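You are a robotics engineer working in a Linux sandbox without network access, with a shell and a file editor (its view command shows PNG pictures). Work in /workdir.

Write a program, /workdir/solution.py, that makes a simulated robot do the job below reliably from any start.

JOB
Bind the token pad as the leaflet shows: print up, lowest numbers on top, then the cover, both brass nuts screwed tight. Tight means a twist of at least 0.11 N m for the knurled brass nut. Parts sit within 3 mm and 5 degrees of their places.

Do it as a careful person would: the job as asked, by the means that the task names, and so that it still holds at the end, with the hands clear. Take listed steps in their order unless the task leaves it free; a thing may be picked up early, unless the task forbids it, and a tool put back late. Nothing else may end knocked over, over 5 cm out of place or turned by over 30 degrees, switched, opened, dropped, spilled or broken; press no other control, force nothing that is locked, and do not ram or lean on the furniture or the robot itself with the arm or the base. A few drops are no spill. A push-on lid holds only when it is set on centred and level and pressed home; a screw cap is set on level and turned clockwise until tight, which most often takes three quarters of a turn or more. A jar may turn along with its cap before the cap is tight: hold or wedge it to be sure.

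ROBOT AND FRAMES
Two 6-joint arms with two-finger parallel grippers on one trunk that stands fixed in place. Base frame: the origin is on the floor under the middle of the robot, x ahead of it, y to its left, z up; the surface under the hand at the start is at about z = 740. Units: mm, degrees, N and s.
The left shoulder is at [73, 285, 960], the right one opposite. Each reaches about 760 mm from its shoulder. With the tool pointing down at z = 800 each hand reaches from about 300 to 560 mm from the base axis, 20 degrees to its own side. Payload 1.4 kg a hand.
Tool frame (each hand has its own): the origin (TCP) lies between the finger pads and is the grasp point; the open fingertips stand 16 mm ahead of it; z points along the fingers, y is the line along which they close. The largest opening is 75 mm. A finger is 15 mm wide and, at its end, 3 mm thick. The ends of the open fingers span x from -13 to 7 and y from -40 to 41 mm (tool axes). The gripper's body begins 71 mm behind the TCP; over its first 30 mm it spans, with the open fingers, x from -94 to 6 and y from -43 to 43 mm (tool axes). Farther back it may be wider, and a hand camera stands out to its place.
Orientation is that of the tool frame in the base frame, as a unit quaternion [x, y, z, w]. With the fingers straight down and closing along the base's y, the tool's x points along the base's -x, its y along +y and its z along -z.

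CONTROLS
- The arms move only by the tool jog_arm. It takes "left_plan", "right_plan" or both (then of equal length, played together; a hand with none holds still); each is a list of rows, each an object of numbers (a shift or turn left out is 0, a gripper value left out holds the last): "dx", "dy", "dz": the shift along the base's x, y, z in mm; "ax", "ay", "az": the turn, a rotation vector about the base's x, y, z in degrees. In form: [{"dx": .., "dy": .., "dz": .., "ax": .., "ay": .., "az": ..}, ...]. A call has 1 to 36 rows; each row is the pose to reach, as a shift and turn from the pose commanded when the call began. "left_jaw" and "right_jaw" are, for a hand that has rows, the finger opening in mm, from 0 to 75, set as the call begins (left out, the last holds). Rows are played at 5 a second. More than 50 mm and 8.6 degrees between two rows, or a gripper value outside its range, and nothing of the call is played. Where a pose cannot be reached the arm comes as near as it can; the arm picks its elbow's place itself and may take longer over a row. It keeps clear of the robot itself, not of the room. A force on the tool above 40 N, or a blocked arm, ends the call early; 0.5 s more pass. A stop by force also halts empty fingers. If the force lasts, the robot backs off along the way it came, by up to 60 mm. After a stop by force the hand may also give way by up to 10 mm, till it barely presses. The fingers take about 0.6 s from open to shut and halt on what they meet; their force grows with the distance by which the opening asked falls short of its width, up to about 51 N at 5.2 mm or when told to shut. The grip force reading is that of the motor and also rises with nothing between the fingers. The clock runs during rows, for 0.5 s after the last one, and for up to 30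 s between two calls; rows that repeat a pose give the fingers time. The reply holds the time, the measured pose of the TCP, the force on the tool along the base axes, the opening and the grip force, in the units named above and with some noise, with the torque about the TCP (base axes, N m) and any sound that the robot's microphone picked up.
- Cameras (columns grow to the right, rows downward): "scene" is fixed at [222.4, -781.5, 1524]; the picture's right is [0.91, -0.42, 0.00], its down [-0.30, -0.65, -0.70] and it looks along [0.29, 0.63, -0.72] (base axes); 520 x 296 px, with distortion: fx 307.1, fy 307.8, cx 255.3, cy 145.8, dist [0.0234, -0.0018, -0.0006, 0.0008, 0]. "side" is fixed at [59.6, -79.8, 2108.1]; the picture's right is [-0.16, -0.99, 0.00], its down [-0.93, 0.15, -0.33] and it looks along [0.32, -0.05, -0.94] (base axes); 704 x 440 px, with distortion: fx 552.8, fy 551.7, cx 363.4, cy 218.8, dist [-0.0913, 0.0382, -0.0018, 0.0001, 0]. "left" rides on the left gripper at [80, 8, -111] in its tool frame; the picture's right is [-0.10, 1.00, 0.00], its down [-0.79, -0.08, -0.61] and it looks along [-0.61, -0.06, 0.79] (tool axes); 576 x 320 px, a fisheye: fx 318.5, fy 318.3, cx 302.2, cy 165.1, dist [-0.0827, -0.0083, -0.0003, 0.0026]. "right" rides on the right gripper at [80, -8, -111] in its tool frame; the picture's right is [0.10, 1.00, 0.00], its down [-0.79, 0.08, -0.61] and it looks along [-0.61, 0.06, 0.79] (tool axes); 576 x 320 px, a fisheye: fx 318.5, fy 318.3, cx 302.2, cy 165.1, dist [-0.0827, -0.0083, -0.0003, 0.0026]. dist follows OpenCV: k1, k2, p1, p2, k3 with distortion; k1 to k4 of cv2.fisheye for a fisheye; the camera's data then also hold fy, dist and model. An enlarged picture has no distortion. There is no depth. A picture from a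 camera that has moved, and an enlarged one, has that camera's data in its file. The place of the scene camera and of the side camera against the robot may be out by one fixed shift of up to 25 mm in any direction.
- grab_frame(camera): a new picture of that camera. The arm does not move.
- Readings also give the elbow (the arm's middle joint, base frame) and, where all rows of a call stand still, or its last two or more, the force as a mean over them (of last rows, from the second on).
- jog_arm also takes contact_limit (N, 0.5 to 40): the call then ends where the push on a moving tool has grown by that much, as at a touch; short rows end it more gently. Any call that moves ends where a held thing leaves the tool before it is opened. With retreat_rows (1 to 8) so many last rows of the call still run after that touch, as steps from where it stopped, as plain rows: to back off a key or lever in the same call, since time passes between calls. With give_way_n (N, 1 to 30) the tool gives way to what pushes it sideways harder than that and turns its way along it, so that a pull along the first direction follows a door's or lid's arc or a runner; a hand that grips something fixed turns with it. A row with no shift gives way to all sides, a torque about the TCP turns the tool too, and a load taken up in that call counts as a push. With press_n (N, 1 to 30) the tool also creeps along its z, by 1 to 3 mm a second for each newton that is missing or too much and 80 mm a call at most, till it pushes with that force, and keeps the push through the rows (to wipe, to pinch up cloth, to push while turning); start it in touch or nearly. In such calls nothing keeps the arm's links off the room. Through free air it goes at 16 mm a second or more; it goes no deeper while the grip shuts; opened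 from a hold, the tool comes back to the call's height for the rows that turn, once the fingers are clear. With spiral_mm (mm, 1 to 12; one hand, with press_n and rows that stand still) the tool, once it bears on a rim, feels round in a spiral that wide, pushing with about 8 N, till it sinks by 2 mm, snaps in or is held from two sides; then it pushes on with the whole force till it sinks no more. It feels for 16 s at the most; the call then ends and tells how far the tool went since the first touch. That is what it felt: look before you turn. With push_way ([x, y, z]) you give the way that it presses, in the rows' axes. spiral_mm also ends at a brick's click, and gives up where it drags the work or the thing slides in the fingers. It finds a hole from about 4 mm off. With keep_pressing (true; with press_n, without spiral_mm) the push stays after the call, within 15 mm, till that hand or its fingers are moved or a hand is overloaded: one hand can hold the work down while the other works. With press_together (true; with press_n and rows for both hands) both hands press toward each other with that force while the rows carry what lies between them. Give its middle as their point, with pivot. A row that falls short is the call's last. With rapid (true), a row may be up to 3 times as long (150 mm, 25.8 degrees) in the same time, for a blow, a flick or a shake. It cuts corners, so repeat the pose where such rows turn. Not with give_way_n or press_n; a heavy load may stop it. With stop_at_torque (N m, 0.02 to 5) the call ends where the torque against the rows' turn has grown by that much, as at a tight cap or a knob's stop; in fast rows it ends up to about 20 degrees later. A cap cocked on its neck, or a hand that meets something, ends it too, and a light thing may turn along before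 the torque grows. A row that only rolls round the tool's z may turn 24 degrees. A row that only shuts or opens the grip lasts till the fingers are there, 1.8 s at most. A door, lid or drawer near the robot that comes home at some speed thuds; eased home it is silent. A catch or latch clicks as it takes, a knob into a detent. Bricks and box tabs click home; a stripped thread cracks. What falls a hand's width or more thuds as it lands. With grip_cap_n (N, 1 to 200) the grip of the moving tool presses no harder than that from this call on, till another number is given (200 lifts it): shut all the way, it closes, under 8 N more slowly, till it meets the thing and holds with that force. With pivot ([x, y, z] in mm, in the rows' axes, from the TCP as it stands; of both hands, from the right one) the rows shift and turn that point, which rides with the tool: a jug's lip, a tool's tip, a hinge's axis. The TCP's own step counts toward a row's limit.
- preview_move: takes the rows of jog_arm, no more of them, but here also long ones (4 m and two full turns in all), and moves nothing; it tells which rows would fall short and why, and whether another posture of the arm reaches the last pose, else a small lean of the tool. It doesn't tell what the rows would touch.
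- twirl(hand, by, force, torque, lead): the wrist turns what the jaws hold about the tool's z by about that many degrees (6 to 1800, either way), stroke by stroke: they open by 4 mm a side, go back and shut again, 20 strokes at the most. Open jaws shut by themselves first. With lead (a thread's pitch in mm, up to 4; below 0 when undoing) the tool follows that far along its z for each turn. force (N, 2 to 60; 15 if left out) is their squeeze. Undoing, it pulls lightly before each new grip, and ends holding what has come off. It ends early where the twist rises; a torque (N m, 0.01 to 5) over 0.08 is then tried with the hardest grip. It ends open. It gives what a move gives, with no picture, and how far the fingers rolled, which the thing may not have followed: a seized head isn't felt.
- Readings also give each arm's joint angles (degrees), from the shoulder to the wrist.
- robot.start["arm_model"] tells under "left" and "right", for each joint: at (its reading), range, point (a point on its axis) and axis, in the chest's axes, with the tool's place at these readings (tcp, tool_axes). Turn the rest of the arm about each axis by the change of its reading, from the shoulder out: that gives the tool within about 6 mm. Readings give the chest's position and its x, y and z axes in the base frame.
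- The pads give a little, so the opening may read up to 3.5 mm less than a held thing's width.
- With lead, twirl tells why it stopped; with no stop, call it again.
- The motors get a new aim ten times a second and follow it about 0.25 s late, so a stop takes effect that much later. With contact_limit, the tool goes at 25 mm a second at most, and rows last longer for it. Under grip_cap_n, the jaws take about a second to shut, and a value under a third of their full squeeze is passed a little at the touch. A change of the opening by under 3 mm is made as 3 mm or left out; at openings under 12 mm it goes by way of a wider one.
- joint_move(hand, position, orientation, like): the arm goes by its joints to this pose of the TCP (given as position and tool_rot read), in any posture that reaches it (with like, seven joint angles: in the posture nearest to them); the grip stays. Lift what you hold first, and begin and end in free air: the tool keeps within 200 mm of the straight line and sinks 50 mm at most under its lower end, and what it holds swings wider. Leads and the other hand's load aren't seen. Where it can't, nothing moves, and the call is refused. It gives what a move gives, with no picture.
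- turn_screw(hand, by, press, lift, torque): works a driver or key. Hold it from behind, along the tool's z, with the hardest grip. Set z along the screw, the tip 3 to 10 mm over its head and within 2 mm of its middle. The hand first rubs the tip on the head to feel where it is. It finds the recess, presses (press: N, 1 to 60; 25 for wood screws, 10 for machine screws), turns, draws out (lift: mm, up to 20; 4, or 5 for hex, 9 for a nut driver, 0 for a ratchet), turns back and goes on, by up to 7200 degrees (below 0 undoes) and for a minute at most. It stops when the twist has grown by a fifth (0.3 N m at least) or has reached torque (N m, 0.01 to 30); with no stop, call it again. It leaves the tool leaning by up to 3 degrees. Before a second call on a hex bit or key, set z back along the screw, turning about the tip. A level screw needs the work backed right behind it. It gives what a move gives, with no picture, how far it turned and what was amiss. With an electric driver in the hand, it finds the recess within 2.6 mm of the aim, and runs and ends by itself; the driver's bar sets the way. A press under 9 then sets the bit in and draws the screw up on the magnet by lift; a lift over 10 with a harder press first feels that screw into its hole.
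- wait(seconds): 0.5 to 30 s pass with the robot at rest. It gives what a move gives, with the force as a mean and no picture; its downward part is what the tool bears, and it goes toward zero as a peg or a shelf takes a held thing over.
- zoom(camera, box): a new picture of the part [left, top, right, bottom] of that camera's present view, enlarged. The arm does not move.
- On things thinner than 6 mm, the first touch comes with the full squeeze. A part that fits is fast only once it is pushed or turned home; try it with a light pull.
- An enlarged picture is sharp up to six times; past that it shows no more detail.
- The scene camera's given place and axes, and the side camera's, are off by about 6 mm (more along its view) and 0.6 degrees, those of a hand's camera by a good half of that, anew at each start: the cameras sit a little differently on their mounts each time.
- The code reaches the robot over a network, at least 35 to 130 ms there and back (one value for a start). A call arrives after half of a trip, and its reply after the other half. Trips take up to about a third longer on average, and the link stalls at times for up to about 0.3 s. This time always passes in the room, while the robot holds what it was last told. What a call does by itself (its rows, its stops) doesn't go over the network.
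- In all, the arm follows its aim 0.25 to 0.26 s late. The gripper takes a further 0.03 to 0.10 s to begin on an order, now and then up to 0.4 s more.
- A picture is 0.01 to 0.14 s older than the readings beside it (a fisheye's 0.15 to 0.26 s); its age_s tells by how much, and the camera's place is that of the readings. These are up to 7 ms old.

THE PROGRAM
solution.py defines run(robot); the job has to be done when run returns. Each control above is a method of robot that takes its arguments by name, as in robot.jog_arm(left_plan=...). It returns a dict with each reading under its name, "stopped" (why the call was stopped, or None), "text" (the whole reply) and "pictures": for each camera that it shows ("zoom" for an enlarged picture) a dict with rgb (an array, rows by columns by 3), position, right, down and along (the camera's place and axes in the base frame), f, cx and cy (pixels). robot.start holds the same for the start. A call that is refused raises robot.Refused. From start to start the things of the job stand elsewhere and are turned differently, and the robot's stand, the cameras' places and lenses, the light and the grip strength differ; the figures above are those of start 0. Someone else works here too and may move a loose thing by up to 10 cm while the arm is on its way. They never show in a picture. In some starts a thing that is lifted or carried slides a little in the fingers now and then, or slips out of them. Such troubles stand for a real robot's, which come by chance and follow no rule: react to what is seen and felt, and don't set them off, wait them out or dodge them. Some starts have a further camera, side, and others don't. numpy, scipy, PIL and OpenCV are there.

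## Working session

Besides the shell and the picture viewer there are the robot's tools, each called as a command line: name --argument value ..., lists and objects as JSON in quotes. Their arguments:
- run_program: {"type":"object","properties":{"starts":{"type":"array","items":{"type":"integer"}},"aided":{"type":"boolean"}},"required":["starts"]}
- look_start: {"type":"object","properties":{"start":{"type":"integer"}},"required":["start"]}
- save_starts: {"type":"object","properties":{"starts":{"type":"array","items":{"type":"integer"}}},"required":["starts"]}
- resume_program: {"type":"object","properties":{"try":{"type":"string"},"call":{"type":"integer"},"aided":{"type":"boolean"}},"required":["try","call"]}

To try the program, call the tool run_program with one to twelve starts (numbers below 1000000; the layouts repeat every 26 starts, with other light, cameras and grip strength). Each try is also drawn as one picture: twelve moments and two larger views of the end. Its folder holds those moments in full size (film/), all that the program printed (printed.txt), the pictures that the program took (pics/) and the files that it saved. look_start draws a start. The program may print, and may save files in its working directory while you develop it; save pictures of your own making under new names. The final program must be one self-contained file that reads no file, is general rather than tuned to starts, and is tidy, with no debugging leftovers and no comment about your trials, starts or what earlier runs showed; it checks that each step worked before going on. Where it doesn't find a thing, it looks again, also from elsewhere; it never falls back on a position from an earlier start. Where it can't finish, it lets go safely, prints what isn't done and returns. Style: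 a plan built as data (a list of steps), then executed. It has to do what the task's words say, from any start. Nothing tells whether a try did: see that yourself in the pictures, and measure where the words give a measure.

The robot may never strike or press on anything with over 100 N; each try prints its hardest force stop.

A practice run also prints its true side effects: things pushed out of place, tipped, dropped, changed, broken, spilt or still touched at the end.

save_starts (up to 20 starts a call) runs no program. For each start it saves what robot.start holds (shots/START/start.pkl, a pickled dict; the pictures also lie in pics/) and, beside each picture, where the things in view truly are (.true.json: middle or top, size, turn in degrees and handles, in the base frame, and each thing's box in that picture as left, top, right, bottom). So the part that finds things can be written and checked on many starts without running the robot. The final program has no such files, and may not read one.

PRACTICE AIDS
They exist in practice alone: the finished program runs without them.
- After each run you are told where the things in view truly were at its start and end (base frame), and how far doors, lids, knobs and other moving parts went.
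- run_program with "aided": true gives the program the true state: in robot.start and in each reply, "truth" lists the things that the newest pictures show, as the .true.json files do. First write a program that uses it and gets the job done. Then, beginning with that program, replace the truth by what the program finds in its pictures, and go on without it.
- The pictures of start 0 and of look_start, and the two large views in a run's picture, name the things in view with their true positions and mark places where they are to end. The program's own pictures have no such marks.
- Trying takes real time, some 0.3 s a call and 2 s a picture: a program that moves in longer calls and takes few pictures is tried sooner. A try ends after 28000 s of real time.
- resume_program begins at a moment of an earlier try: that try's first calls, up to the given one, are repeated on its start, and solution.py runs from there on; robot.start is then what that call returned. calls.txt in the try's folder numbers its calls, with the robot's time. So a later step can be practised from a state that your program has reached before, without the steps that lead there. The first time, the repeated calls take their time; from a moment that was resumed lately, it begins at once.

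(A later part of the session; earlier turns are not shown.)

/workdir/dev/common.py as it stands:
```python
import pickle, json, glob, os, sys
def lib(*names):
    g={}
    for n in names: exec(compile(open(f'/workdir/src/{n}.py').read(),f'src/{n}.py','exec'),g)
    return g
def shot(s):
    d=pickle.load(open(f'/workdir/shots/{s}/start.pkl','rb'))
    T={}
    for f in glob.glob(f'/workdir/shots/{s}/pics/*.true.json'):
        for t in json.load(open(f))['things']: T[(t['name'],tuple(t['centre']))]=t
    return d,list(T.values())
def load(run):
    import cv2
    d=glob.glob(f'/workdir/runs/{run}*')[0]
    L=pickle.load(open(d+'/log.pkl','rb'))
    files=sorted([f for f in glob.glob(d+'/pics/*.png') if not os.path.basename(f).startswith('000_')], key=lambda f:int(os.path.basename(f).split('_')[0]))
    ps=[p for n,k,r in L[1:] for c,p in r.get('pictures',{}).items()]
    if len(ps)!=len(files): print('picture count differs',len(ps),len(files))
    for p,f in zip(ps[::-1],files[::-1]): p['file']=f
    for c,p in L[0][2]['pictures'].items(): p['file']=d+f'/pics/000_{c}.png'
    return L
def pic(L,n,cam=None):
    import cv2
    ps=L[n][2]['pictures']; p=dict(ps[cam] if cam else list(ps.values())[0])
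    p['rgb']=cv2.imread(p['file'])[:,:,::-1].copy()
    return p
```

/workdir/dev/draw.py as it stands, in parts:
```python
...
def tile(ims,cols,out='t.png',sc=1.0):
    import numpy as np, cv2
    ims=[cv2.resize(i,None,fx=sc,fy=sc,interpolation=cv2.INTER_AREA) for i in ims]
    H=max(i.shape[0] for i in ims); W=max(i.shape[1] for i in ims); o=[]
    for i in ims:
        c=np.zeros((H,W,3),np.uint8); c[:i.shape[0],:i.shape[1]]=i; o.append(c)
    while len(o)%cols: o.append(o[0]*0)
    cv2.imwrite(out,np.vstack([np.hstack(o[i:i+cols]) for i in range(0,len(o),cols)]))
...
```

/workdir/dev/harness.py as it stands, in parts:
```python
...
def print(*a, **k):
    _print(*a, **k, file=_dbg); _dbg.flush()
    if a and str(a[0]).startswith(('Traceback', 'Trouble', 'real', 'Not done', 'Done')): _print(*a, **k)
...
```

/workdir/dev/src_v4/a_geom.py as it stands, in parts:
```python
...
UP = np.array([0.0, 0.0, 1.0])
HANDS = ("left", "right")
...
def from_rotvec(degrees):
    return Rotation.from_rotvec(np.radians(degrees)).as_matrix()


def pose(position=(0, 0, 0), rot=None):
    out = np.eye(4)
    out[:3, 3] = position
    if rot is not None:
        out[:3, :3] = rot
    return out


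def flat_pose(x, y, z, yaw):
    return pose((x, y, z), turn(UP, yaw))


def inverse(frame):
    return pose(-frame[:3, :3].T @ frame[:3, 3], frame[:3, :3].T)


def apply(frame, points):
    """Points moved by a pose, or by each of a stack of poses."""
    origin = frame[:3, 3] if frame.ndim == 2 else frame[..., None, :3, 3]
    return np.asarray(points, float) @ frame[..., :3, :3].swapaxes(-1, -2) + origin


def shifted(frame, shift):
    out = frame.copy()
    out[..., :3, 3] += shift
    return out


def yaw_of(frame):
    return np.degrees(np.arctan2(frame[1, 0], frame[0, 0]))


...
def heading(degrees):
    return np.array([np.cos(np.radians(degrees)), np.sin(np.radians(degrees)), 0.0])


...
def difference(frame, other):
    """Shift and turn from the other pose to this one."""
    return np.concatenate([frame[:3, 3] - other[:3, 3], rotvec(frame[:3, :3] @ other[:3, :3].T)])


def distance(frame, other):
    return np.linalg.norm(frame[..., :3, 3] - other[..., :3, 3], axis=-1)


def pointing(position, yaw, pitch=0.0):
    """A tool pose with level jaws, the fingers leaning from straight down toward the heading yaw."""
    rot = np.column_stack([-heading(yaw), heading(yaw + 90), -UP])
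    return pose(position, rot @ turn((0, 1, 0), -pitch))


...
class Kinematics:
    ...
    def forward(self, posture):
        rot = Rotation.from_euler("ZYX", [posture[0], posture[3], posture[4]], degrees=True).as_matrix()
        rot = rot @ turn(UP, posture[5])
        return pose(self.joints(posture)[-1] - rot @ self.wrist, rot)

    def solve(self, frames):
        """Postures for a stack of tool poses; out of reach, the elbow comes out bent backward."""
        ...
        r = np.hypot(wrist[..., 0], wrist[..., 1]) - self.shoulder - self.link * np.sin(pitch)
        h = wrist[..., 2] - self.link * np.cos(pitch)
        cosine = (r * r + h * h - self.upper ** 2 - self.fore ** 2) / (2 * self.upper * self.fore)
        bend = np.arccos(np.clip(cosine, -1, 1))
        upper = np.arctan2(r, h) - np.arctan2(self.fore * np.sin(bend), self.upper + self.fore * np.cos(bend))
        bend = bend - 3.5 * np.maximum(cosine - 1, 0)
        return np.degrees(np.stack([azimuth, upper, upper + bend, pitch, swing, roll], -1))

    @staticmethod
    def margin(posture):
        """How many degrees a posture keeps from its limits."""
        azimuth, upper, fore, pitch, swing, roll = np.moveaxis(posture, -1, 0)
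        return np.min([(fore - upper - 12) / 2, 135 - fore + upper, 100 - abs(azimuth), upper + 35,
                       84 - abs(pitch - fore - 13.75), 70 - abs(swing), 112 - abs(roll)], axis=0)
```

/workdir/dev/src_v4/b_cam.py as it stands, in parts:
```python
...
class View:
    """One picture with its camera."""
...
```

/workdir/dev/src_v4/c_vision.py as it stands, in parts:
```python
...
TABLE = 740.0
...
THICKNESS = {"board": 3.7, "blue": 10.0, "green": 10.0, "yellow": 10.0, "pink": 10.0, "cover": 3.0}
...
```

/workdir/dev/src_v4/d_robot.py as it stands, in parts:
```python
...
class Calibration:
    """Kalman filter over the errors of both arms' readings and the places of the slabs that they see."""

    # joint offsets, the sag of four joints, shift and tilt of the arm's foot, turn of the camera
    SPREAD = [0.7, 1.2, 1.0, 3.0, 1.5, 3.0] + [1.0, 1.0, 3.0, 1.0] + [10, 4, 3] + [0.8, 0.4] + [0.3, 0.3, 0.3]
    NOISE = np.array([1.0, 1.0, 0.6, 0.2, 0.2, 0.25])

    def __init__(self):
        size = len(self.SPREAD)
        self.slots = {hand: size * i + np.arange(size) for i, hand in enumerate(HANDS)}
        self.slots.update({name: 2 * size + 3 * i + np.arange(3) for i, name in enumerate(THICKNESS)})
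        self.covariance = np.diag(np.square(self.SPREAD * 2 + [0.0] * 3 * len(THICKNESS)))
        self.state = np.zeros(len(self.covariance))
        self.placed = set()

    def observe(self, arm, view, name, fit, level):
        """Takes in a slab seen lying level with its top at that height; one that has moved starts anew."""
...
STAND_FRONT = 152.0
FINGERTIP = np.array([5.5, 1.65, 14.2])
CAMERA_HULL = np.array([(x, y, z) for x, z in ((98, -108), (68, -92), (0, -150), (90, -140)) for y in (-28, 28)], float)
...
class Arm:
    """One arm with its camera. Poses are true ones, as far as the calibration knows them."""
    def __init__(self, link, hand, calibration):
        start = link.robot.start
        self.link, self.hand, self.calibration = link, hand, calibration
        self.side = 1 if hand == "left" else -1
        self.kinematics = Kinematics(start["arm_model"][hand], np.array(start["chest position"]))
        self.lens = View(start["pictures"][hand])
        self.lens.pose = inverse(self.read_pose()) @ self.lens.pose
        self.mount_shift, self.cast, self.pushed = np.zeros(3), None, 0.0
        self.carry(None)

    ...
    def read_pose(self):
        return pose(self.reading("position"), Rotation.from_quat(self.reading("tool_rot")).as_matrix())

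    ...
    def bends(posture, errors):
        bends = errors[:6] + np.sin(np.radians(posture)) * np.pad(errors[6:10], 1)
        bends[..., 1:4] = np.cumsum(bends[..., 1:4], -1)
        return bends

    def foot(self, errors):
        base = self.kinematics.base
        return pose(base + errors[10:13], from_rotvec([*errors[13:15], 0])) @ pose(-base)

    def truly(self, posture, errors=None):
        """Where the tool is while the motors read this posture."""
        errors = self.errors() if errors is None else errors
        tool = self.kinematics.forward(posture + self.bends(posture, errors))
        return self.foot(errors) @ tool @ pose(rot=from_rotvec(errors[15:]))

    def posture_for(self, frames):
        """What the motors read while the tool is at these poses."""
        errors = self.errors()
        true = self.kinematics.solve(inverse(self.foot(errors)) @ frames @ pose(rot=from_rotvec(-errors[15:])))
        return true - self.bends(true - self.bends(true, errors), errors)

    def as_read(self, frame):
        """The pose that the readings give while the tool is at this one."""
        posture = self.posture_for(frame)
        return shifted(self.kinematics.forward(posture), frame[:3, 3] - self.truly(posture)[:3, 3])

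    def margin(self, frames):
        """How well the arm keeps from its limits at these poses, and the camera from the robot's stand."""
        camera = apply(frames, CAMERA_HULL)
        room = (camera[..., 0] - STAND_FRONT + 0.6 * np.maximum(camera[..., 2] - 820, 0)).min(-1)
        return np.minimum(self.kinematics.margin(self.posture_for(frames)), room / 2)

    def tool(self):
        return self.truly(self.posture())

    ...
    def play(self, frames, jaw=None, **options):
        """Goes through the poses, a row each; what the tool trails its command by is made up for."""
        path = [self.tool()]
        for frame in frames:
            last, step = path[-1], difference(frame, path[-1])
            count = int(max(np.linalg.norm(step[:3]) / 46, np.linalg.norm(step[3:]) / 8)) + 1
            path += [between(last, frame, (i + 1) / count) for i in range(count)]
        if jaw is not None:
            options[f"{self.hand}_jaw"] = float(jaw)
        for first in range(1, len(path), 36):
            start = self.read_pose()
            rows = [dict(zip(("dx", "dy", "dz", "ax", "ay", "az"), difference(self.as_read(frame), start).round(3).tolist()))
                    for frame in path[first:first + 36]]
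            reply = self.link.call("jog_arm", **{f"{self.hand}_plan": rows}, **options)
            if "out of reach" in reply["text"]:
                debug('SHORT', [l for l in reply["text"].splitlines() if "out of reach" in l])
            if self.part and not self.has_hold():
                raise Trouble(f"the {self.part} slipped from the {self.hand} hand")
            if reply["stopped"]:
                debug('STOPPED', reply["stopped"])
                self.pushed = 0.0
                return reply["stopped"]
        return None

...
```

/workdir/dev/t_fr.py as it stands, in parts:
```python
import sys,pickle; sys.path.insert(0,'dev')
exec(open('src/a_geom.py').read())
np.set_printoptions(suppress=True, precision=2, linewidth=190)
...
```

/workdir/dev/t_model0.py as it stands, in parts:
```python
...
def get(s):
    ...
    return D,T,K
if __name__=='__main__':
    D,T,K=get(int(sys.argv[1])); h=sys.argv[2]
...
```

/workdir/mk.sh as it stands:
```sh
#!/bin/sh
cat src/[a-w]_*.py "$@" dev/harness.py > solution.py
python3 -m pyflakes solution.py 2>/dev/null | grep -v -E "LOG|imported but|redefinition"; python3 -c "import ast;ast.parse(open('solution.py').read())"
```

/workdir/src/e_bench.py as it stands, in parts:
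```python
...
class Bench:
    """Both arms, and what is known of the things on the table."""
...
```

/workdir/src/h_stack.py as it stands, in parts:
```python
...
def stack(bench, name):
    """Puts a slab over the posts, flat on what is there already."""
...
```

```bash
cd /workdir/dev && cat > t_model1.py <<'P'
from t_model0 import *
from scipy.optimize import least_squares
np.set_printoptions(suppress=True,precision=2,linewidth=190)
SP=np.array([0.7, 1.2, 1.0, 3.0, 1.5, 3.0] + [1.0, 1.0, 3.0, 1.0] + [20, 20, 20] + [0.8, 0.4] + [0.3, 0.3, 0.3])
def jac(k,q):
    F=k.forward(q); out=[]
    for j in range(6):
        d=np.zeros(6); d[j]=0.01
        if j in(1,2): d[j:4]=0.01
        out.append(difference(k.forward(q+d),F)/0.01)
    return np.array(out).T
def model(k,q,e,limit,norm):
    b=Arm.bends(q,e); tool=k.forward(q+b)
    s=e[10:13]
    need=np.linalg.solve(jac(k,q),np.r_[s,0,0,0]); n=np.linalg.norm(need,norm)
    s=s*min(1,limit/max(n,1e-6))
    return pose(k.base+s,from_rotvec([*e[13:15],0]))@pose(-k.base)@tool@pose(rot=from_rotvec(e[15:])),n
def fit(s,limit,norm,model=model,SP=SP):
    D,T,K=get(s); names=sorted({d['name'] for d in D['data']}); n=len(SP)
    W=[np.linalg.cholesky(np.linalg.inv(4*d['cov']+np.diag(np.array([1,1,.6,.2,.2,.25])**2))).T for d in D['data']]
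    def res(x,full=False):
        r=[];N=[]
        for d,w in zip(D['data'],W):
            e=x[:n] if d['hand']=='left' else x[n:2*n]; p=x[2*n+3*names.index(d['name']):][:3]
            F=T[d['name']]; F=flat_pose(F[0,3]+p[0],F[1,3]+p[1],F[2,3],yaw_of(F)+p[2])
            t,m=model(K[d['hand']],d['posture'],e,limit,norm); N.append(m)
            r.append(difference(t@d['in_tool'],F) if full else w@difference(t@d['in_tool'],F))
        if full: return np.array(r),np.array(N)
        return np.concatenate([*r,x[:2*n]/np.tile(SP,2),x[2*n:]/0.3])
    o=least_squares(res,np.zeros(2*n+3*len(names)),loss='soft_l1',max_nfev=12,x_scale=np.r_[SP,SP,np.full(3*len(names),.3)])
    return o,res(o.x,True),D,K
if __name__=='__main__':
  for s in (47,33,43,42):
    for limit,norm in ((1e9,2),(11.5,np.inf)):
        o,(r,N),D,K=fit(s,limit,norm)
        print(s,limit,'cost',round(o.cost,1),'rms',np.sqrt((r**2).mean(0)),'max',abs(r).max(0),'N max',N.max().round(1))
    print('  L',o.x[:18]);print('  R',o.x[18:36])
P
time python3 t_model1.py
```

```text
47 1000000000.0 cost 209.2 rms [2.88 1.   0.89 0.17 0.24 0.17] max [12.75  3.5   4.68  0.56  0.66  0.45] N max 29.7
47 11.5 cost 116.9 rms [0.79 0.85 0.76 0.22 0.28 0.17] max [2.41 3.31 3.14 0.62 0.85 0.46] N max 35.0
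  L [-0.54 -0.25  0.2   3.08 -2.28  0.16  0.56  0.18  0.62 -0.56 13.27 -3.32 -3.04  0.07 -0.56 -0.06 -0.36  0.04]
  R [ 0.   -0.34  1.34  4.01  0.58 -2.13  0.57  1.35  0.53 -0.58 29.23  5.6   4.01 -0.95 -0.56 -0.06  0.05 -0.02]
33 1000000000.0 cost 89.9 rms [1.89 0.96 1.09 0.24 0.16 0.1 ] max [11.34  7.58  9.54  1.97  0.99  0.67] N max 17.9
33 11.5 cost 77.1 rms [1.38 0.98 1.1  0.25 0.19 0.11] max [11.35  7.57  9.54  1.97  0.99  0.7 ] N max 18.3
  L [-0.21  0.14  0.15 -1.73 -1.13 -1.08  0.42  0.42  0.75 -0.65 -4.76 -0.12  0.5  -0.12 -0.85  0.04 -0.2  -0.05]
  R [ 0.28 -0.18  0.6   2.94  1.28 -2.98  0.58  0.77  0.57 -0.77 18.89  3.68  0.17 -0.13 -0.54 -0.06  0.11 -0.16]
43 1000000000.0 cost 36.0 rms [0.43 0.52 0.43 0.14 0.16 0.08] max [1.5  2.45 1.39 0.45 0.8  0.24] N max 9.6
43 11.5 cost 36.0 rms [0.43 0.52 0.43 0.14 0.16 0.08] max [1.5  2.45 1.39 0.45 0.8  0.24] N max 7.8
  L [ 0.22  0.64  0.33  1.01 -0.05  0.04  0.33  0.17  0.65 -0.68  6.29 -0.45  0.56 -0.14 -1.04  0.07 -0.66  0.25]
  R [-0.47  0.42  0.04  2.24 -3.09 -1.04  0.37  0.32  0.68 -0.58 10.23 -5.02 -2.23  0.07 -1.06  0.25  0.12 -0.02]
42 1000000000.0 cost 35.2 rms [0.33 0.4  0.36 0.12 0.15 0.07] max [0.91 1.77 0.97 0.31 0.49 0.19] N max 4.5
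42 11.5 cost 35.2 rms [0.33 0.4  0.36 0.12 0.15 0.07] max [0.91 1.77 0.97 0.31 0.49 0.19] N max 3.6
  L [ 0.21  0.25  0.2   0.07 -0.65  4.94  0.37  0.17  0.6  -0.55  0.98 -5.34 -2.52  0.12 -1.2   0.03 -0.24 -0.19]
  R [-0.17  0.67  0.3  -0.35 -1.16  2.44  0.32  0.07  0.53 -0.51 -0.11 -2.63  1.17 -0.27 -0.99 -0.27 -0.12 -0.06]
real	5m0.634s
user	5m8.619s
sys	0m0.110s
```

```bash
cd /workdir/dev && cat > t_model2.py <<'P'
from t_model0 import *
from scipy.optimize import least_squares
np.set_printoptions(suppress=True,precision=2,linewidth=190)
SP=np.array([0.7, 1.2, 1.0, 3.0, 1.5, 3.0] + [1.0, 1.0, 3.0, 1.0] + [20, 20, 20] + [0.8, 0.8] + [0.3, 0.3, 0.3])
def fwd(k,Q):
    r=np.radians(Q); out=np.stack([np.cos(r[:,0]),np.sin(r[:,0]),0*r[:,0]],1)
    p=k.base+k.shoulder*out
    for L,a in zip((k.upper,k.fore,k.link),r[:,1:4].T): p=p+L*(np.sin(a)[:,None]*out+np.cos(a)[:,None]*UP)
    R=Rotation.from_euler('ZYX',r[:,[0,3,4]])*Rotation.from_euler('Z',r[:,5:6])
    return p-R.apply(k.wrist),R
def jacs(k,Q):
    p,R=fwd(k,Q); J=[]
    for j in range(6):
        d=np.zeros(6); d[j]=0.01
        if j in(1,2): d[j:4]=0.01
        p2,R2=fwd(k,Q+d); J.append(np.hstack([p2-p,np.degrees((R2*R.inv()).as_rotvec())])/0.01)
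    return np.stack(J,2)
def model(k,Q,Ji,e,limit,norm):
    p,R=fwd(k,Q+Arm.bends(Q,e)); s=e[10:13]
    n=np.linalg.norm(Ji[:,:,:3]@s,norm,axis=1)
    F=Rotation.from_rotvec(np.radians([*e[13:15],0]))
    return k.base+F.apply(p-k.base)+s*np.minimum(1,limit/np.maximum(n,1e-6))[:,None],F*R*Rotation.from_rotvec(np.radians(e[15:])),n
class Set:
    def __init__(s,start):
        s.D,s.T,s.K=get(start); s.names=sorted({d['name'] for d in s.D['data']}); s.H={}
        for h in HANDS:
            dd=[d for d in s.D['data'] if d['hand']==h]; Q=np.array([d['posture'] for d in dd])
            s.H[h]=dict(Q=Q,Ji=np.linalg.inv(jacs(s.K[h],Q)),it=np.array([d['in_tool'] for d in dd]),i=np.array([s.names.index(d['name']) for d in dd]),
               W=np.array([np.linalg.cholesky(np.linalg.inv(4*d['cov']+np.diag(np.array([1,1,.6,.2,.2,.25])**2))).T for d in dd]))
            s.H[h]['Rit']=Rotation.from_matrix(s.H[h]['it'][:,:3,:3])
        s.P=np.array([[*s.T[n][:3,3],yaw_of(s.T[n])] for n in s.names])
    def res(s,x,limit,norm,full=False):
        n=len(SP); P=s.P.copy(); P[:,[0,1,3]]+=x[2*n:].reshape(-1,3); out=[];N=[]
        for a,h in enumerate(HANDS):
            H=s.H[h]; p,R,m=model(s.K[h],H['Q'],H['Ji'],x[a*n:a*n+n],limit,norm); N.append(m)
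            r=np.hstack([p+R.apply(H['it'][:,:3,3])-P[H['i'],:3],np.degrees((R*H['Rit']*Rotation.from_euler('Z',-P[H['i'],3:4],degrees=True)).as_rotvec())])
            out.append(r if full else (H['W']@r[:,:,None]).ravel())
        if full: return out,N
        return np.concatenate([*out,x[:2*n]/np.tile(SP,2),x[2*n:]/0.3])
    def fit(s,limit,norm,x0=None):
        n=len(SP); x0=np.zeros(2*n+3*len(s.names)) if x0 is None else x0
        return least_squares(s.res,x0,args=(limit,norm),loss='soft_l1',max_nfev=15,x_scale=np.r_[SP,SP,np.full(3*len(s.names),.3)])
if __name__=='__main__':
    S={s:Set(s) for s in (47,33,43,42)}; X={}
    for norm,lims in ((np.inf,(8,8.6,9.2,10,10.7,11.5)),(2,(10,10.7,11.5,12.3,13,14.3))):
        for lim in lims:
            c=[]
            for s in (47,33):
                o=S[s].fit(lim,norm,X.get(s)); X[s]=o.x; c.append(round(o.cost,1))
            print(norm,lim,c,X[47][28:31],X[33][28:31],flush=True)
P
time timeout 500 python3 t_model2.py
```

```text
inf 8 [np.float64(90.5), np.float64(60.9)] [23.6   3.53  1.67] [16.88  3.96  0.12]
inf 8.6 [np.float64(86.4), np.float64(61.0)] [24.71  4.06  2.06] [17.46  3.99  0.27]
inf 9.2 [np.float64(85.0), np.float64(62.7)] [25.83  4.51  2.41] [18.13  3.97  0.57]
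inf 10 [np.float64(86.5), np.float64(67.0)] [27.25  4.99  2.82] [18.39  3.75  0.32]
inf 10.7 [np.float64(90.8), np.float64(70.8)] [28.48  5.47  3.2 ] [18.68  3.72  0.3 ]
inf 11.5 [np.float64(99.9), np.float64(75.7)] [29.86  6.04  3.7 ] [18.85  3.71  0.17]
2 10 [np.float64(90.6), np.float64(60.8)] [23.8   3.77  1.79] [17.04  3.96  0.19]
2 10.7 [np.float64(86.7), np.float64(61.2)] [24.82  4.2   2.13] [17.58  3.99  0.31]
2 11.5 [np.float64(85.3), np.float64(63.5)] [26.12  4.76  2.56] [18.17  3.87  0.49]
2 12.3 [np.float64(86.8), np.float64(67.0)] [27.39  5.34  2.98] [18.61  3.79  0.63]
2 13 [np.float64(90.3), np.float64(70.2)] [28.38  5.63  3.22] [18.65  3.72  0.29]
2 14.3 [np.float64(102.1), np.float64(76.6)] [30.05  6.06  3.7 ] [18.87  3.7   0.09]
real	0m7.156s
user	0m13.746s
sys	0m0.064s
```

```bash
cd /workdir/dev && cat > t_model3.py <<'P'
from t_model2 import *
S={s:Set(s) for s in (47,33,43,42)}; E=[]
for s in S:
    o=S[s].fit(8.8,np.inf); r,N=S[s].res(o.x,8.8,np.inf,True)
    for a,h in enumerate(HANDS):
        e=o.x[18*a:18*a+18]; E.append((S[s].K[h],h,e)); print(s,h[0],e,'rms',np.sqrt(np.median(r[a]**2,0))*1.5)
A=np.array([e for _,_,e in E]); print('mean',A.mean(0)); print('sd  ',A.std(0))
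best=[]
for az in (-10,0,10,20,30,40):
  for r in (250,300,350,400,450):
    for z in (760,800,900,1000):
        errs=[]
        for k,h,e in E:
            yaw=-az if h=='left' else az
            t=pointing((k.base+r*heading(yaw))*[1,1,0]+z*UP,0); Q=k.solve(t)[None]
            p,R,_=model(k,Q,np.linalg.inv(jacs(k,Q)),e,99,np.inf); errs.append(p[0]-t[:3,3])
        errs=np.array(errs); best.append((np.sqrt(errs.var(0).sum()),az,r,z,errs.mean(0),errs.std(0)))
for b in sorted(best,key=lambda b:b[0])[:6]: print(b)
pickle.dump(A,open('A.pkl','wb'))
P
time timeout 500 python3 t_model3.py
```

```text
47 l [-0.55  0.3  -0.    3.17 -2.24  0.1   0.46  0.07  0.63 -0.75 12.47 -2.62 -2.83 -0.   -0.81 -0.07 -0.46  0.17] rms [0.41 0.35 0.38 0.11 0.13 0.07]
47 r [-0.09  0.94  0.83  4.37  0.55 -2.28  0.32  0.74  0.47 -0.56 25.11  4.24  2.21 -0.64 -1.16 -0.04  0.16  0.13] rms [0.85 0.9  0.89 0.16 0.26 0.18]
33 l [-0.22  0.16  0.14 -1.72 -1.13 -1.06  0.41  0.41  0.74 -0.65 -4.81  0.05  0.48 -0.13 -0.86  0.05 -0.2  -0.06] rms [0.29 0.29 0.22 0.13 0.12 0.08]
33 r [ 0.21  0.25  0.39  2.95  1.27 -3.    0.4   0.71  0.58 -0.76 17.68  3.99  0.36 -0.13 -0.68 -0.07  0.12 -0.15] rms [0.41 0.55 0.41 0.11 0.19 0.05]
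43 l [ 0.22  0.66  0.33  1.01 -0.05  0.04  0.32  0.17  0.65 -0.68  6.26 -0.43  0.54 -0.14 -1.05  0.07 -0.66  0.24] rms [0.27 0.3  0.31 0.12 0.2  0.09]
43 r [-0.47  0.44  0.03  2.24 -3.09 -1.04  0.37  0.32  0.68 -0.58 10.18 -5.03 -2.22  0.08 -1.08  0.25  0.12 -0.02] rms [0.32 0.48 0.41 0.16 0.12 0.06]
42 l [ 0.21  0.27  0.19  0.07 -0.65  4.96  0.37  0.16  0.6  -0.55  0.93 -5.32 -2.53  0.11 -1.21  0.03 -0.23 -0.21] rms [0.36 0.23 0.32 0.14 0.14 0.08]
42 r [-0.17  0.69  0.29 -0.35 -1.16  2.44  0.31  0.07  0.53 -0.51 -0.15 -2.64  1.16 -0.26 -1.   -0.27 -0.12 -0.06] rms [0.29 0.37 0.34 0.1  0.19 0.08]
mean [-0.11  0.46  0.27  1.47 -0.81  0.02  0.37  0.33  0.61 -0.63  8.46 -0.97 -0.35 -0.14 -0.98 -0.01 -0.16  0.01]
sd   [0.29 0.25 0.25 1.93 1.33 2.42 0.05 0.25 0.08 0.09 9.31 3.43 1.78 0.22 0.17 0.14 0.28 0.15]
(np.float64(1.017852430968437), 0, 350, 900, array([-0.3 ,  0.61,  1.32]), array([0.35, 0.82, 0.49]))
(np.float64(1.0415729725607934), 0, 400, 900, array([-0.06,  0.51,  1.13]), array([0.4 , 0.84, 0.46]))
(np.float64(1.1209853721518206), 0, 300, 900, array([-0.4 ,  0.71,  1.4 ]), array([0.39, 0.87, 0.59]))
(np.float64(1.2706461328929983), 0, 300, 1000, array([-0.15,  0.95,  1.32]), array([0.85, 0.77, 0.55]))
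(np.float64(1.2922994536510024), 0, 250, 900, array([-0.42,  0.8 ,  1.35]), array([0.43, 0.98, 0.72]))
(np.float64(1.3265774249050377), 0, 450, 900, array([0.54, 0.42, 0.87]), array([0.8 , 0.94, 0.5 ]))
real	0m3.506s
user	0m6.249s
sys	0m0.032s
```

```bash
cd /workdir && python3 - <<'P'
import pickle,glob,numpy as np
np.set_printoptions(suppress=True,precision=2,linewidth=190)
A=[]
for d in sorted(glob.glob('runs/038_*')+glob.glob('runs/040_*')):
    fs=[f for t in ('second8','cover6','back1') for f in glob.glob(f'{d}/ck_{t}.pkl')]
    if not fs: continue
    s=pickle.load(open(fs[0],'rb'))['cal']['state']; A+=[s[:18],s[18:36]]
A=np.array(A); print(len(A)); print(A.mean(0)); print(A.std(0)); print(A.min(0)); print(A.max(0))
P
cat dev/t_plan.py
```

```text
36
[-0.06  0.41 -0.02  0.3  -0.33 -0.19  0.34  0.24  0.62 -0.4   0.01 -0.   -0.09 -0.02 -0.78  0.01 -0.01 -0.05]
[0.27 0.27 0.34 2.22 1.1  2.19 0.14 0.3  0.1  0.29 5.25 1.27 1.28 0.22 0.21 0.16 0.22 0.09]
[-0.6  -0.14 -1.39 -3.24 -3.05 -6.55  0.07 -0.22  0.38 -1.09 -8.48 -2.44 -2.99 -0.64 -1.29 -0.31 -0.56 -0.39]
[ 0.43  1.07  0.61  5.81  2.13  4.8   0.79  1.47  0.79  0.09  8.54  2.44  3.2   0.47 -0.38  0.32  0.44  0.12]
from common import *
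import numpy as np, time
np.set_printoptions(suppress=True,precision=0,linewidth=190)
G=lib('a_geom','b_cam','c_vision','d_robot','e_bench','f_plan'); globals().update(G)
LINES=[]
G['debug']=lambda *a: LINES.append(a)
class R:
    class Refused(Exception): pass
def bench(s):
    d,T=shot(s); r=R(); r.start=d; b=Bench(r)
    for t in T:
        F=flat_pose(*t['centre'][:2],t['foot_top_z'][1],t['yaw']); n=t['name']
        if 'nut' in n: b.note('nut',F)
        elif 'wad' in n: b.note(n.split()[0],F)
        elif 'pad cover' in n: b.note('cover',F)
        elif 'board' in n: b.note('board',levelled(F,743.7))
    return b
if __name__=='__main__':
  for s in range(26):
    b=bench(s); t=time.time(); c=site_costs(b,b.pad()[None])[0]; out=[f'{s:2d} board {b.pad()[:2,3]} cost {c:.0f}']
    if c>30:
        spots,costs=free_spots(b,'board',b.pad()); sc=site_costs(b,spots)
        m=best_move(b,'board',b.pad(),spots,costs+3*sc+0.1*distance(spots,b.pad()),False)
        if m: out.append(f'-> {m.ends[0][:2,3]} turn {wrap(yaw_of(m.ends[0])-yaw_of(b.pad())):.0f} c{site_costs(b,m.ends[:1])[0]:.0f}'); b.slabs['board']=m.ends[0]
        else: out.append('NO BOARD MOVE')
    post=0
    for name in (*WADS,'cover','nut','nut'):
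        F=b.nuts[0] if name=='nut' else b.slabs[name]; o=name[:2]+':'
        for k in range(4):
            goals=np.array([pose(b.heads()[post]+5*UP,turn(UP,y)) for y in range(0,360,20)]) if name=='nut' else b.pad(THICKNESS[name])[None]
            m,last=next_move(b,name,F,goals,turning_costs(b.arms,b.heads()[[post]]) if name=='nut' else np.zeros(1))
            if not m: o+='FAIL'; break
            sk=wrap(2*yaw_of(m.grip))/2 if name!='nut' else 0
            o+=f"{m.arm.hand[0].upper()}{180-tilt_of(m.grip):.0f}"+(f'l{np.degrees(np.arcsin(m.grip[2,1])):.0f}' if abs(m.grip[2,1])>0.01 else '')+(f's{sk:.0f}' if abs(sk)>1 else '')
            if last: break
            b.forget(name,F); F=m.ends[0]; b.note(name,F)
        b.forget(name,F)
        if name=='nut': post+=1
        else: P=b.pad(THICKNESS[name]); b.slabs.pop(b.stack[-1]); b.stack.append(name); b.slabs[name]=P
        out.append(o)
    print(*out,f'{time.time()-t:.0f}s')
```

```bash
cd /workdir && python3 - <<'P'
def sub(f, a, b):
    s=open(f).read(); assert s.count(a)==1, (f, a, s.count(a)); open(f,'w').write(s.replace(a,b))
d='src/d_robot.py'
sub(d,'''    SPREAD = [0.7, 1.2, 1.0, 3.0, 1.5, 3.0] + [1.0, 1.0, 3.0, 1.0] + [10, 4, 3] + [0.8, 0.4] + [0.3, 0.3, 0.3]
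''','''    USUAL = [0.0, 0.4, 0.2, 0.0, 0.0, 0.0] + [0.35, 0.3, 0.6, -0.6] + [0, 0, 1] + [0.0, -0.9] + [0.0, 0.0, 0.0]
    SPREAD = [0.6, 0.7, 0.7, 3.0, 1.8, 3.0] + [0.4, 0.6, 0.4, 0.5] + [2, 2, 2] + [0.5, 0.4] + [0.3, 0.4, 0.3]
''')
sub(d,'''        self.state = np.zeros(len(self.covariance))
''','''        self.state = np.array(self.USUAL * 2 + [0.0] * 3 * len(THICKNESS))
''')
sub(d,'''FINGERTIP = np.array''','''ZEROED_AT = np.array([370.0, 0.0, 900.0])   # from the floor under an arm's foot: where its position reads true
ELBOW_SHARE = 8.8       # the most that the elbow is bent for that zeroing
FINGERTIP = np.array''')
sub(d,'''        self.lens = View(start["pictures"][hand])
''','''        self.zeroed = self.kinematics.solve(pointing(self.kinematics.base * [1, 1, 0] + ZEROED_AT, 0))
        self.lens = View(start["pictures"][hand])
''')
sub(d,'''        return pose(base + errors[10:13], from_rotvec([*errors[13:15], 0])) @ pose(-base)

    def truly(self, posture, errors=None):
        """Where the tool is while the motors read this posture."""
        errors = self.errors() if errors is None else errors
        tool = self.kinematics.forward(posture + self.bends(posture, errors))
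        return self.foot(errors) @ tool @ pose(rot=from_rotvec(errors[15:]))

    def posture_for(self, frames):
        """What the motors read while the tool is at these poses."""
        errors = self.errors()
        true = self.kinematics.solve(inverse(self.foot(errors)) @ frames @ pose(rot=from_rotvec(-errors[15:])))
        return true - self.bends(true - self.bends(true, errors), errors)
''','''        return pose(base, from_rotvec([*errors[13:15], 0])) @ pose(-base)

    def bent(self, posture, errors):
        tool = self.kinematics.forward(posture + self.bends(posture, errors))
        return self.foot(errors) @ tool @ pose(rot=from_rotvec(errors[15:]))

    def zeroing(self, errors):
        """The shift that makes up for the joints' errors at one place; a stretched arm gets only a part of it."""
        return errors[10:13] + (self.kinematics.forward(self.zeroed) - self.bent(self.zeroed, errors))[:3, 3]

    def truly(self, posture, errors=None):
        """Where the tool is while the motors read this posture."""
        errors = self.errors() if errors is None else errors
        return shifted(self.bent(posture, errors), self.kinematics.within(posture, self.zeroing(errors), ELBOW_SHARE))

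    def posture_for(self, frames, rounds=6):
        """What the motors read while the tool is at these poses."""
        errors = self.errors()
        frames = inverse(self.foot(errors)) @ frames @ pose(rot=from_rotvec(-errors[15:]))
        shift = zeroing = self.zeroing(errors)
        for _ in range(rounds):
            true = self.kinematics.solve(shifted(frames, -shift @ self.foot(errors)[:3, :3]))
            posture = true - self.bends(true - self.bends(true, errors), errors)
            shift, before = self.kinematics.within(posture, zeroing, ELBOW_SHARE), shift
            if abs(shift - before).max(initial=0) < 0.05:
                break
        return posture
''')
sub(d,'self.kinematics.margin(self.posture_for(frames))','self.kinematics.margin(self.posture_for(frames, 3))')
sub(d,'''            start = self.read_pose()
''','''            start = self.as_read(self.tool())
''')
sub('src/a_geom.py','''    @staticmethod
    def margin(posture):''','''    def within(self, posture, shift, degrees):
        """As much of a shift of the hand as so many degrees at the elbow give."""
        azimuth, upper, fore = np.radians(np.moveaxis(posture, -1, 0)[:3])
        outward = shift[0] * np.cos(azimuth) + shift[1] * np.sin(azimuth)
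        stretch = sum(length * (outward * np.sin(pitch) + shift[2] * np.cos(pitch))
                      for length, pitch in ((self.upper, upper), (self.fore, fore)))
        most = np.radians(degrees) * self.upper * self.fore * np.sin(np.maximum(fore - upper, 0))
        return np.minimum(most / (abs(stretch) + 1e-9), 1)[..., None] * shift

    @staticmethod
    def margin(posture):''')
sub('dev/harness.py',"    return b\n","""    for a in b.arms: a.zeroed = a.kinematics.solve(pointing(a.kinematics.base * [1, 1, 0] + ZEROED_AT, 0))
    return b
""")
P
cat > dev/t_model4.py <<'P'
from common import *
import numpy as np, time
G=lib('a_geom','b_cam','c_vision','d_robot','e_bench','f_plan'); globals().update(G)
np.set_printoptions(suppress=True,precision=2,linewidth=190)
LINES=[]; G['debug']=lambda *a: LINES.append(a)
import t_model0
np.set_printoptions(suppress=True,precision=2,linewidth=190)
class O: pass
for s in (47,33,43,42):
    D,T,K=t_model0.get(s); r=O(); r.start=shot(s%26)[0]; b=Bench(r)
    for a in b.arms:
        vars(a.kinematics).update(D['kin'][a.hand]); a.zeroed=a.kinematics.solve(pointing(a.kinematics.base*[1,1,0]+ZEROED_AT,0))
    arms={a.hand:a for a in b.arms}
    near=[d for d in D['data'] if d['posture'][2]-d['posture'][1]>70]; train=near[::2]
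    t=time.time()
    for d in train:
        a=arms[d['hand']]; v=O(); v.posture=d['posture']; f=O(); f.frame=a.truly(d['posture'])@d['in_tool']; f.covariance=d['cov']
        b.calibration.observe(a,v,d['name'],f,TABLE+THICKNESS[d['name']])
    print(s,len(train),'obs',round((time.time()-t)/len(train),2),'s each; anew',sum(l[3] for l in LINES)); LINES.clear()
    for h,a in arms.items():
        E=np.array([[d['posture'][2]-d['posture'][1],*difference(a.truly(d['posture'])@d['in_tool'],T[d['name']])] for d in D['data'] if d['hand']==h])
        for lo,hi in ((60,200),(0,60)):
            e=E[(E[:,0]>lo)&(E[:,0]<=hi),1:]; print('  ',h,lo,len(e),'mean',e.mean(0)[:3],'sd',e.std(0),'max',abs(e).max(0)[:3])
        inv=[distance(a.as_read(a.truly(d['posture'])),a.kinematics.forward(d['posture'])) for d in D['data'] if d['hand']==h]
        print('   zeroing',a.zeroing(a.errors()),'inverse error max',max(inv).round(2))
P
cd dev && python3 t_model4.py
```

```text
47 27 obs 0.02 s each; anew 5
   left 60 36 mean [ 0.51 -0.02 -0.09] sd [0.53 0.53 0.44 0.13 0.15 0.25] max [1.43 1.3  1.45]
   left 0 13 mean [ 1.18 -0.65  0.01] sd [0.54 0.8  0.69 0.1  0.11 0.29] max [2.25 2.45 1.76]
   zeroing [12.37 -3.44 -1.25] inverse error max 0.02
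   right 60 30 mean [ 0.51 -0.22  0.23] sd [0.38 0.53 0.61 0.13 0.11 0.24] max [1.08 1.44 2.  ]
   right 0 20 mean [1.02 1.78 3.2 ] sd [1.16 0.98 2.2  0.15 0.27 0.27] max [2.81 3.58 9.1 ]
   zeroing [25.74  2.18 -2.94] inverse error max 0.08
33 23 obs 0.02 s each; anew 6
   left 60 28 mean [ 0.35 -0.12 -0.19] sd [2.07 1.36 1.82 0.38 0.22 0.25] max [10.98  7.03  9.59]
   left 0 21 mean [ 0.22 -0.17  0.18] sd [0.59 0.88 0.28 0.14 0.11 0.19] max [1.2  2.04 0.67]
   zeroing [-5.06 -0.73  0.52] inverse error max 0.0
   right 60 30 mean [-0.11 -0.02 -0.14] sd [0.41 0.59 0.39 0.14 0.15 0.2 ] max [1.17 1.31 1.26]
   right 0 15 mean [1.07 0.95 0.86] sd [0.71 0.95 1.15 0.11 0.17 0.17] max [2.51 2.57 2.84]
   zeroing [16.53  4.24 -2.14] inverse error max 0.02
43 27 obs 0.02 s each; anew 5
   left 60 37 mean [ 0.2  -0.63  0.07] sd [0.53 0.4  0.38 0.12 0.16 0.26] max [1.25 1.53 0.96]
   left 0 12 mean [ 0.33 -0.49  0.52] sd [0.35 0.32 0.39 0.07 0.18 0.25] max [0.74 0.96 0.99]
   zeroing [ 6.79 -1.45  0.2 ] inverse error max 0.0
   right 60 33 mean [ 0.48 -0.43 -0.35] sd [0.6  0.69 0.57 0.16 0.08 0.37] max [2.06 1.75 1.78]
   right 0 16 mean [ 0.27 -0.5   0.08] sd [0.64 0.58 0.67 0.08 0.23 0.35] max [1.34 1.29 1.29]
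   zeroing [10.52 -6.07 -2.85] inverse error max 0.0
42 30 obs 0.02 s each; anew 5
   left 60 34 mean [ 0.25 -1.65 -0.03] sd [0.44 0.46 0.28 0.14 0.16 0.22] max [0.96 2.66 0.83]
   left 0 19 mean [ 0.16 -1.42 -0.  ] sd [0.27 0.55 0.46 0.09 0.14 0.21] max [0.86 3.2  0.83]
   zeroing [ 1.24 -6.63 -2.57] inverse error max 0.0
   right 60 40 mean [ 0.21 -1.69  0.15] sd [0.49 0.4  0.36 0.09 0.17 0.23] max [1.02 2.62 0.89]
   right 0 17 mean [ 0.23 -1.81  0.62] sd [0.51 0.41 0.46 0.13 0.17 0.28] max [0.97 2.39 1.62]
   zeroing [ 0.58 -4.67  0.46] inverse error max 0.0
```

```bash
cd /workdir/dev && cat > t_model5.py <<'P'
import t_model2
from t_model2 import *
def modelB(k,Q,Ji,e,limit,norm):
    p,R=fwd(k,Q+Arm.bends(Q,e)); s=e[10:13]; w=np.array([*e[13:15],0])
    v=s+np.cross(np.radians(w),p-k.base)
    n=np.linalg.norm((Ji@np.hstack([v,np.tile(w,(len(v),1))])[:,:,None])[:,:,0],norm,axis=1)
    sh=np.minimum(1,limit/np.maximum(n,1e-6))[:,None]
    return p+sh*v,Rotation.from_rotvec(np.radians(sh*w))*R*Rotation.from_rotvec(np.radians(e[15:])),n
S={s:Set(s) for s in (47,33)}
for nm,m in (('A',t_model2.model),('B',modelB)):
    t_model2.model=m
    for lim in (8,8.6,9.2,10):
        o=[S[s].fit(lim,np.inf) for s in S]; print(nm,lim,[round(x.cost,1) for x in o])
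    o=S[47].fit(8.6,np.inf); r,N=S[47].res(o.x,8.6,np.inf,True); print(o.x[18:36])
    for i in np.argsort(-N[1])[:14]: print('  ',S[47].H['right']['Q'][i].round(),N[1][i].round(1),r[1][i])
P
python3 t_model5.py
```

```text
A 8 [np.float64(90.5), np.float64(60.9)]
A 8.6 [np.float64(86.4), np.float64(61.0)]
A 9.2 [np.float64(85.0), np.float64(62.7)]
A 10 [np.float64(86.5), np.float64(67.0)]
[-0.1   1.04  0.73  4.43  0.55 -2.26  0.3   0.71  0.47 -0.54 24.72  4.06  2.06 -0.63 -1.18 -0.04  0.16  0.11]
   [ 38.  64.  83. 149. -18. -28.] 28.6 [ 0.17  2.02  0.53 -0.12 -0.84  0.46]
   [ -1.  58.  91. 174.  -1.  50.] 18.8 [ 1.75  2.15  4.67 -0.19 -0.38  0.22]
   [ 46.  60.  90. 174.  -1. -64.] 17.4 [ 0.49  1.29 -0.15 -0.27 -0.55  0.33]
   [ 56.  60.  85. 174.  -2. -30.] 17.2 [-1.6   1.27  0.53 -0.17 -0.37  0.16]
   [ 48.  55.  88. 174.  -2. -58.] 15.1 [-0.41  1.27 -0.09 -0.07 -0.25  0.14]
   [  4.  49.  94. 174.  -1.  65.] 14.2 [ 0.86  1.2   2.75 -0.1  -0.05  0.11]
   [ 34.  48.  89. 174.  -2. -22.] 13.8 [ 0.26  1.89 -0.84  0.34 -0.02  0.18]
   [ 34.  48.  89. 174.  -2. -22.] 13.8 [-0.24  1.17  1.47 -0.14 -0.04 -0.08]
   [ 38.  53.  97. 160.   4.  25.] 12.8 [ 0.25  0.91  0.71 -0.21 -0.12 -0.19]
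   [ 23.  45.  95. 159.  -2.  -0.] 12.5 [-0.03  0.89  1.09 -0.16 -0.04 -0.04]
   [ 27.  44.  94. 159.  -2.   2.] 12.2 [-0.17  0.78  0.63 -0.16  0.01 -0.13]
   [ -7.  45.  99. 174.  -1.  27.] 11.6 [-0.63 -0.03  1.25 -0.12  0.05  0.04]
   [ 49.  47.  91. 173.  -2. -41.] 11.3 [-0.94  0.57 -0.12 -0.01  0.04 -0.07]
   [ 14.  43. 100. 174.  -1. -22.] 11.3 [-0.71  0.31 -0.66  0.02 -0.17 -0.01]
B 8 [np.float64(62.6), np.float64(52.7)]
B 8.6 [np.float64(62.5), np.float64(53.1)]
B 9.2 [np.float64(65.3), np.float64(55.2)]
B 10 [np.float64(73.8), np.float64(58.3)]
[-0.12  1.27  0.42  5.01  0.68 -2.2   0.24  0.56  0.51 -0.55 23.22  4.19 -1.9  -0.37 -1.67 -0.07  0.19  0.01]
   [ 38.  64.  83. 149. -18. -28.] 26.7 [-2.97  2.41  0.07  0.07 -0.    0.41]
   [ -1.  58.  91. 174.  -1.  50.] 17.1 [-0.28  3.1   0.21  0.16  0.26  0.3 ]
   [ 46.  60.  90. 174.  -1. -64.] 15.9 [-0.55  1.54 -0.25 -0.19 -0.14  0.34]
   [ 56.  60.  85. 174.  -2. -30.] 15.4 [-2.32  1.4   0.68 -0.1  -0.02  0.15]
   [ 48.  55.  88. 174.  -2. -58.] 13.6 [-0.79  1.36 -0.01 -0.03  0.01  0.13]
   [  4.  49.  94. 174.  -1.  65.] 12.8 [0.24 1.91 0.28 0.17 0.3  0.19]
   [ 34.  48.  89. 174.  -2. -22.] 12.3 [ 0.08  2.14 -1.3   0.42  0.22  0.2 ]
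   [ 34.  48.  89. 174.  -2. -22.] 12.3 [-0.23  1.19  0.02 -0.06  0.2   0.  ]
   [ 38.  53.  97. 160.   4.  25.] 11.8 [ 0.36  1.07 -0.27 -0.14  0.05 -0.13]
   [ 23.  45.  95. 159.  -2.  -0.] 11.3 [ 0.07  1.04 -0.09 -0.05  0.16  0.01]
   [ 27.  44.  94. 159.  -2.   2.] 11.0 [ 0.18  0.85 -0.16 -0.07  0.15 -0.08]
   [ -7.  45.  99. 174.  -1.  27.] 10.4 [-0.05  0.83  0.5   0.15  0.18  0.13]
   [ 14.  43. 100. 174.  -1. -22.] 10.2 [ 0.09  0.91 -0.43  0.13 -0.09  0.  ]
   [ 49.  47.  91. 173.  -2. -41.] 10.1 [ 0.59  0.55  0.29 -0.05 -0.08 -0.08]
```

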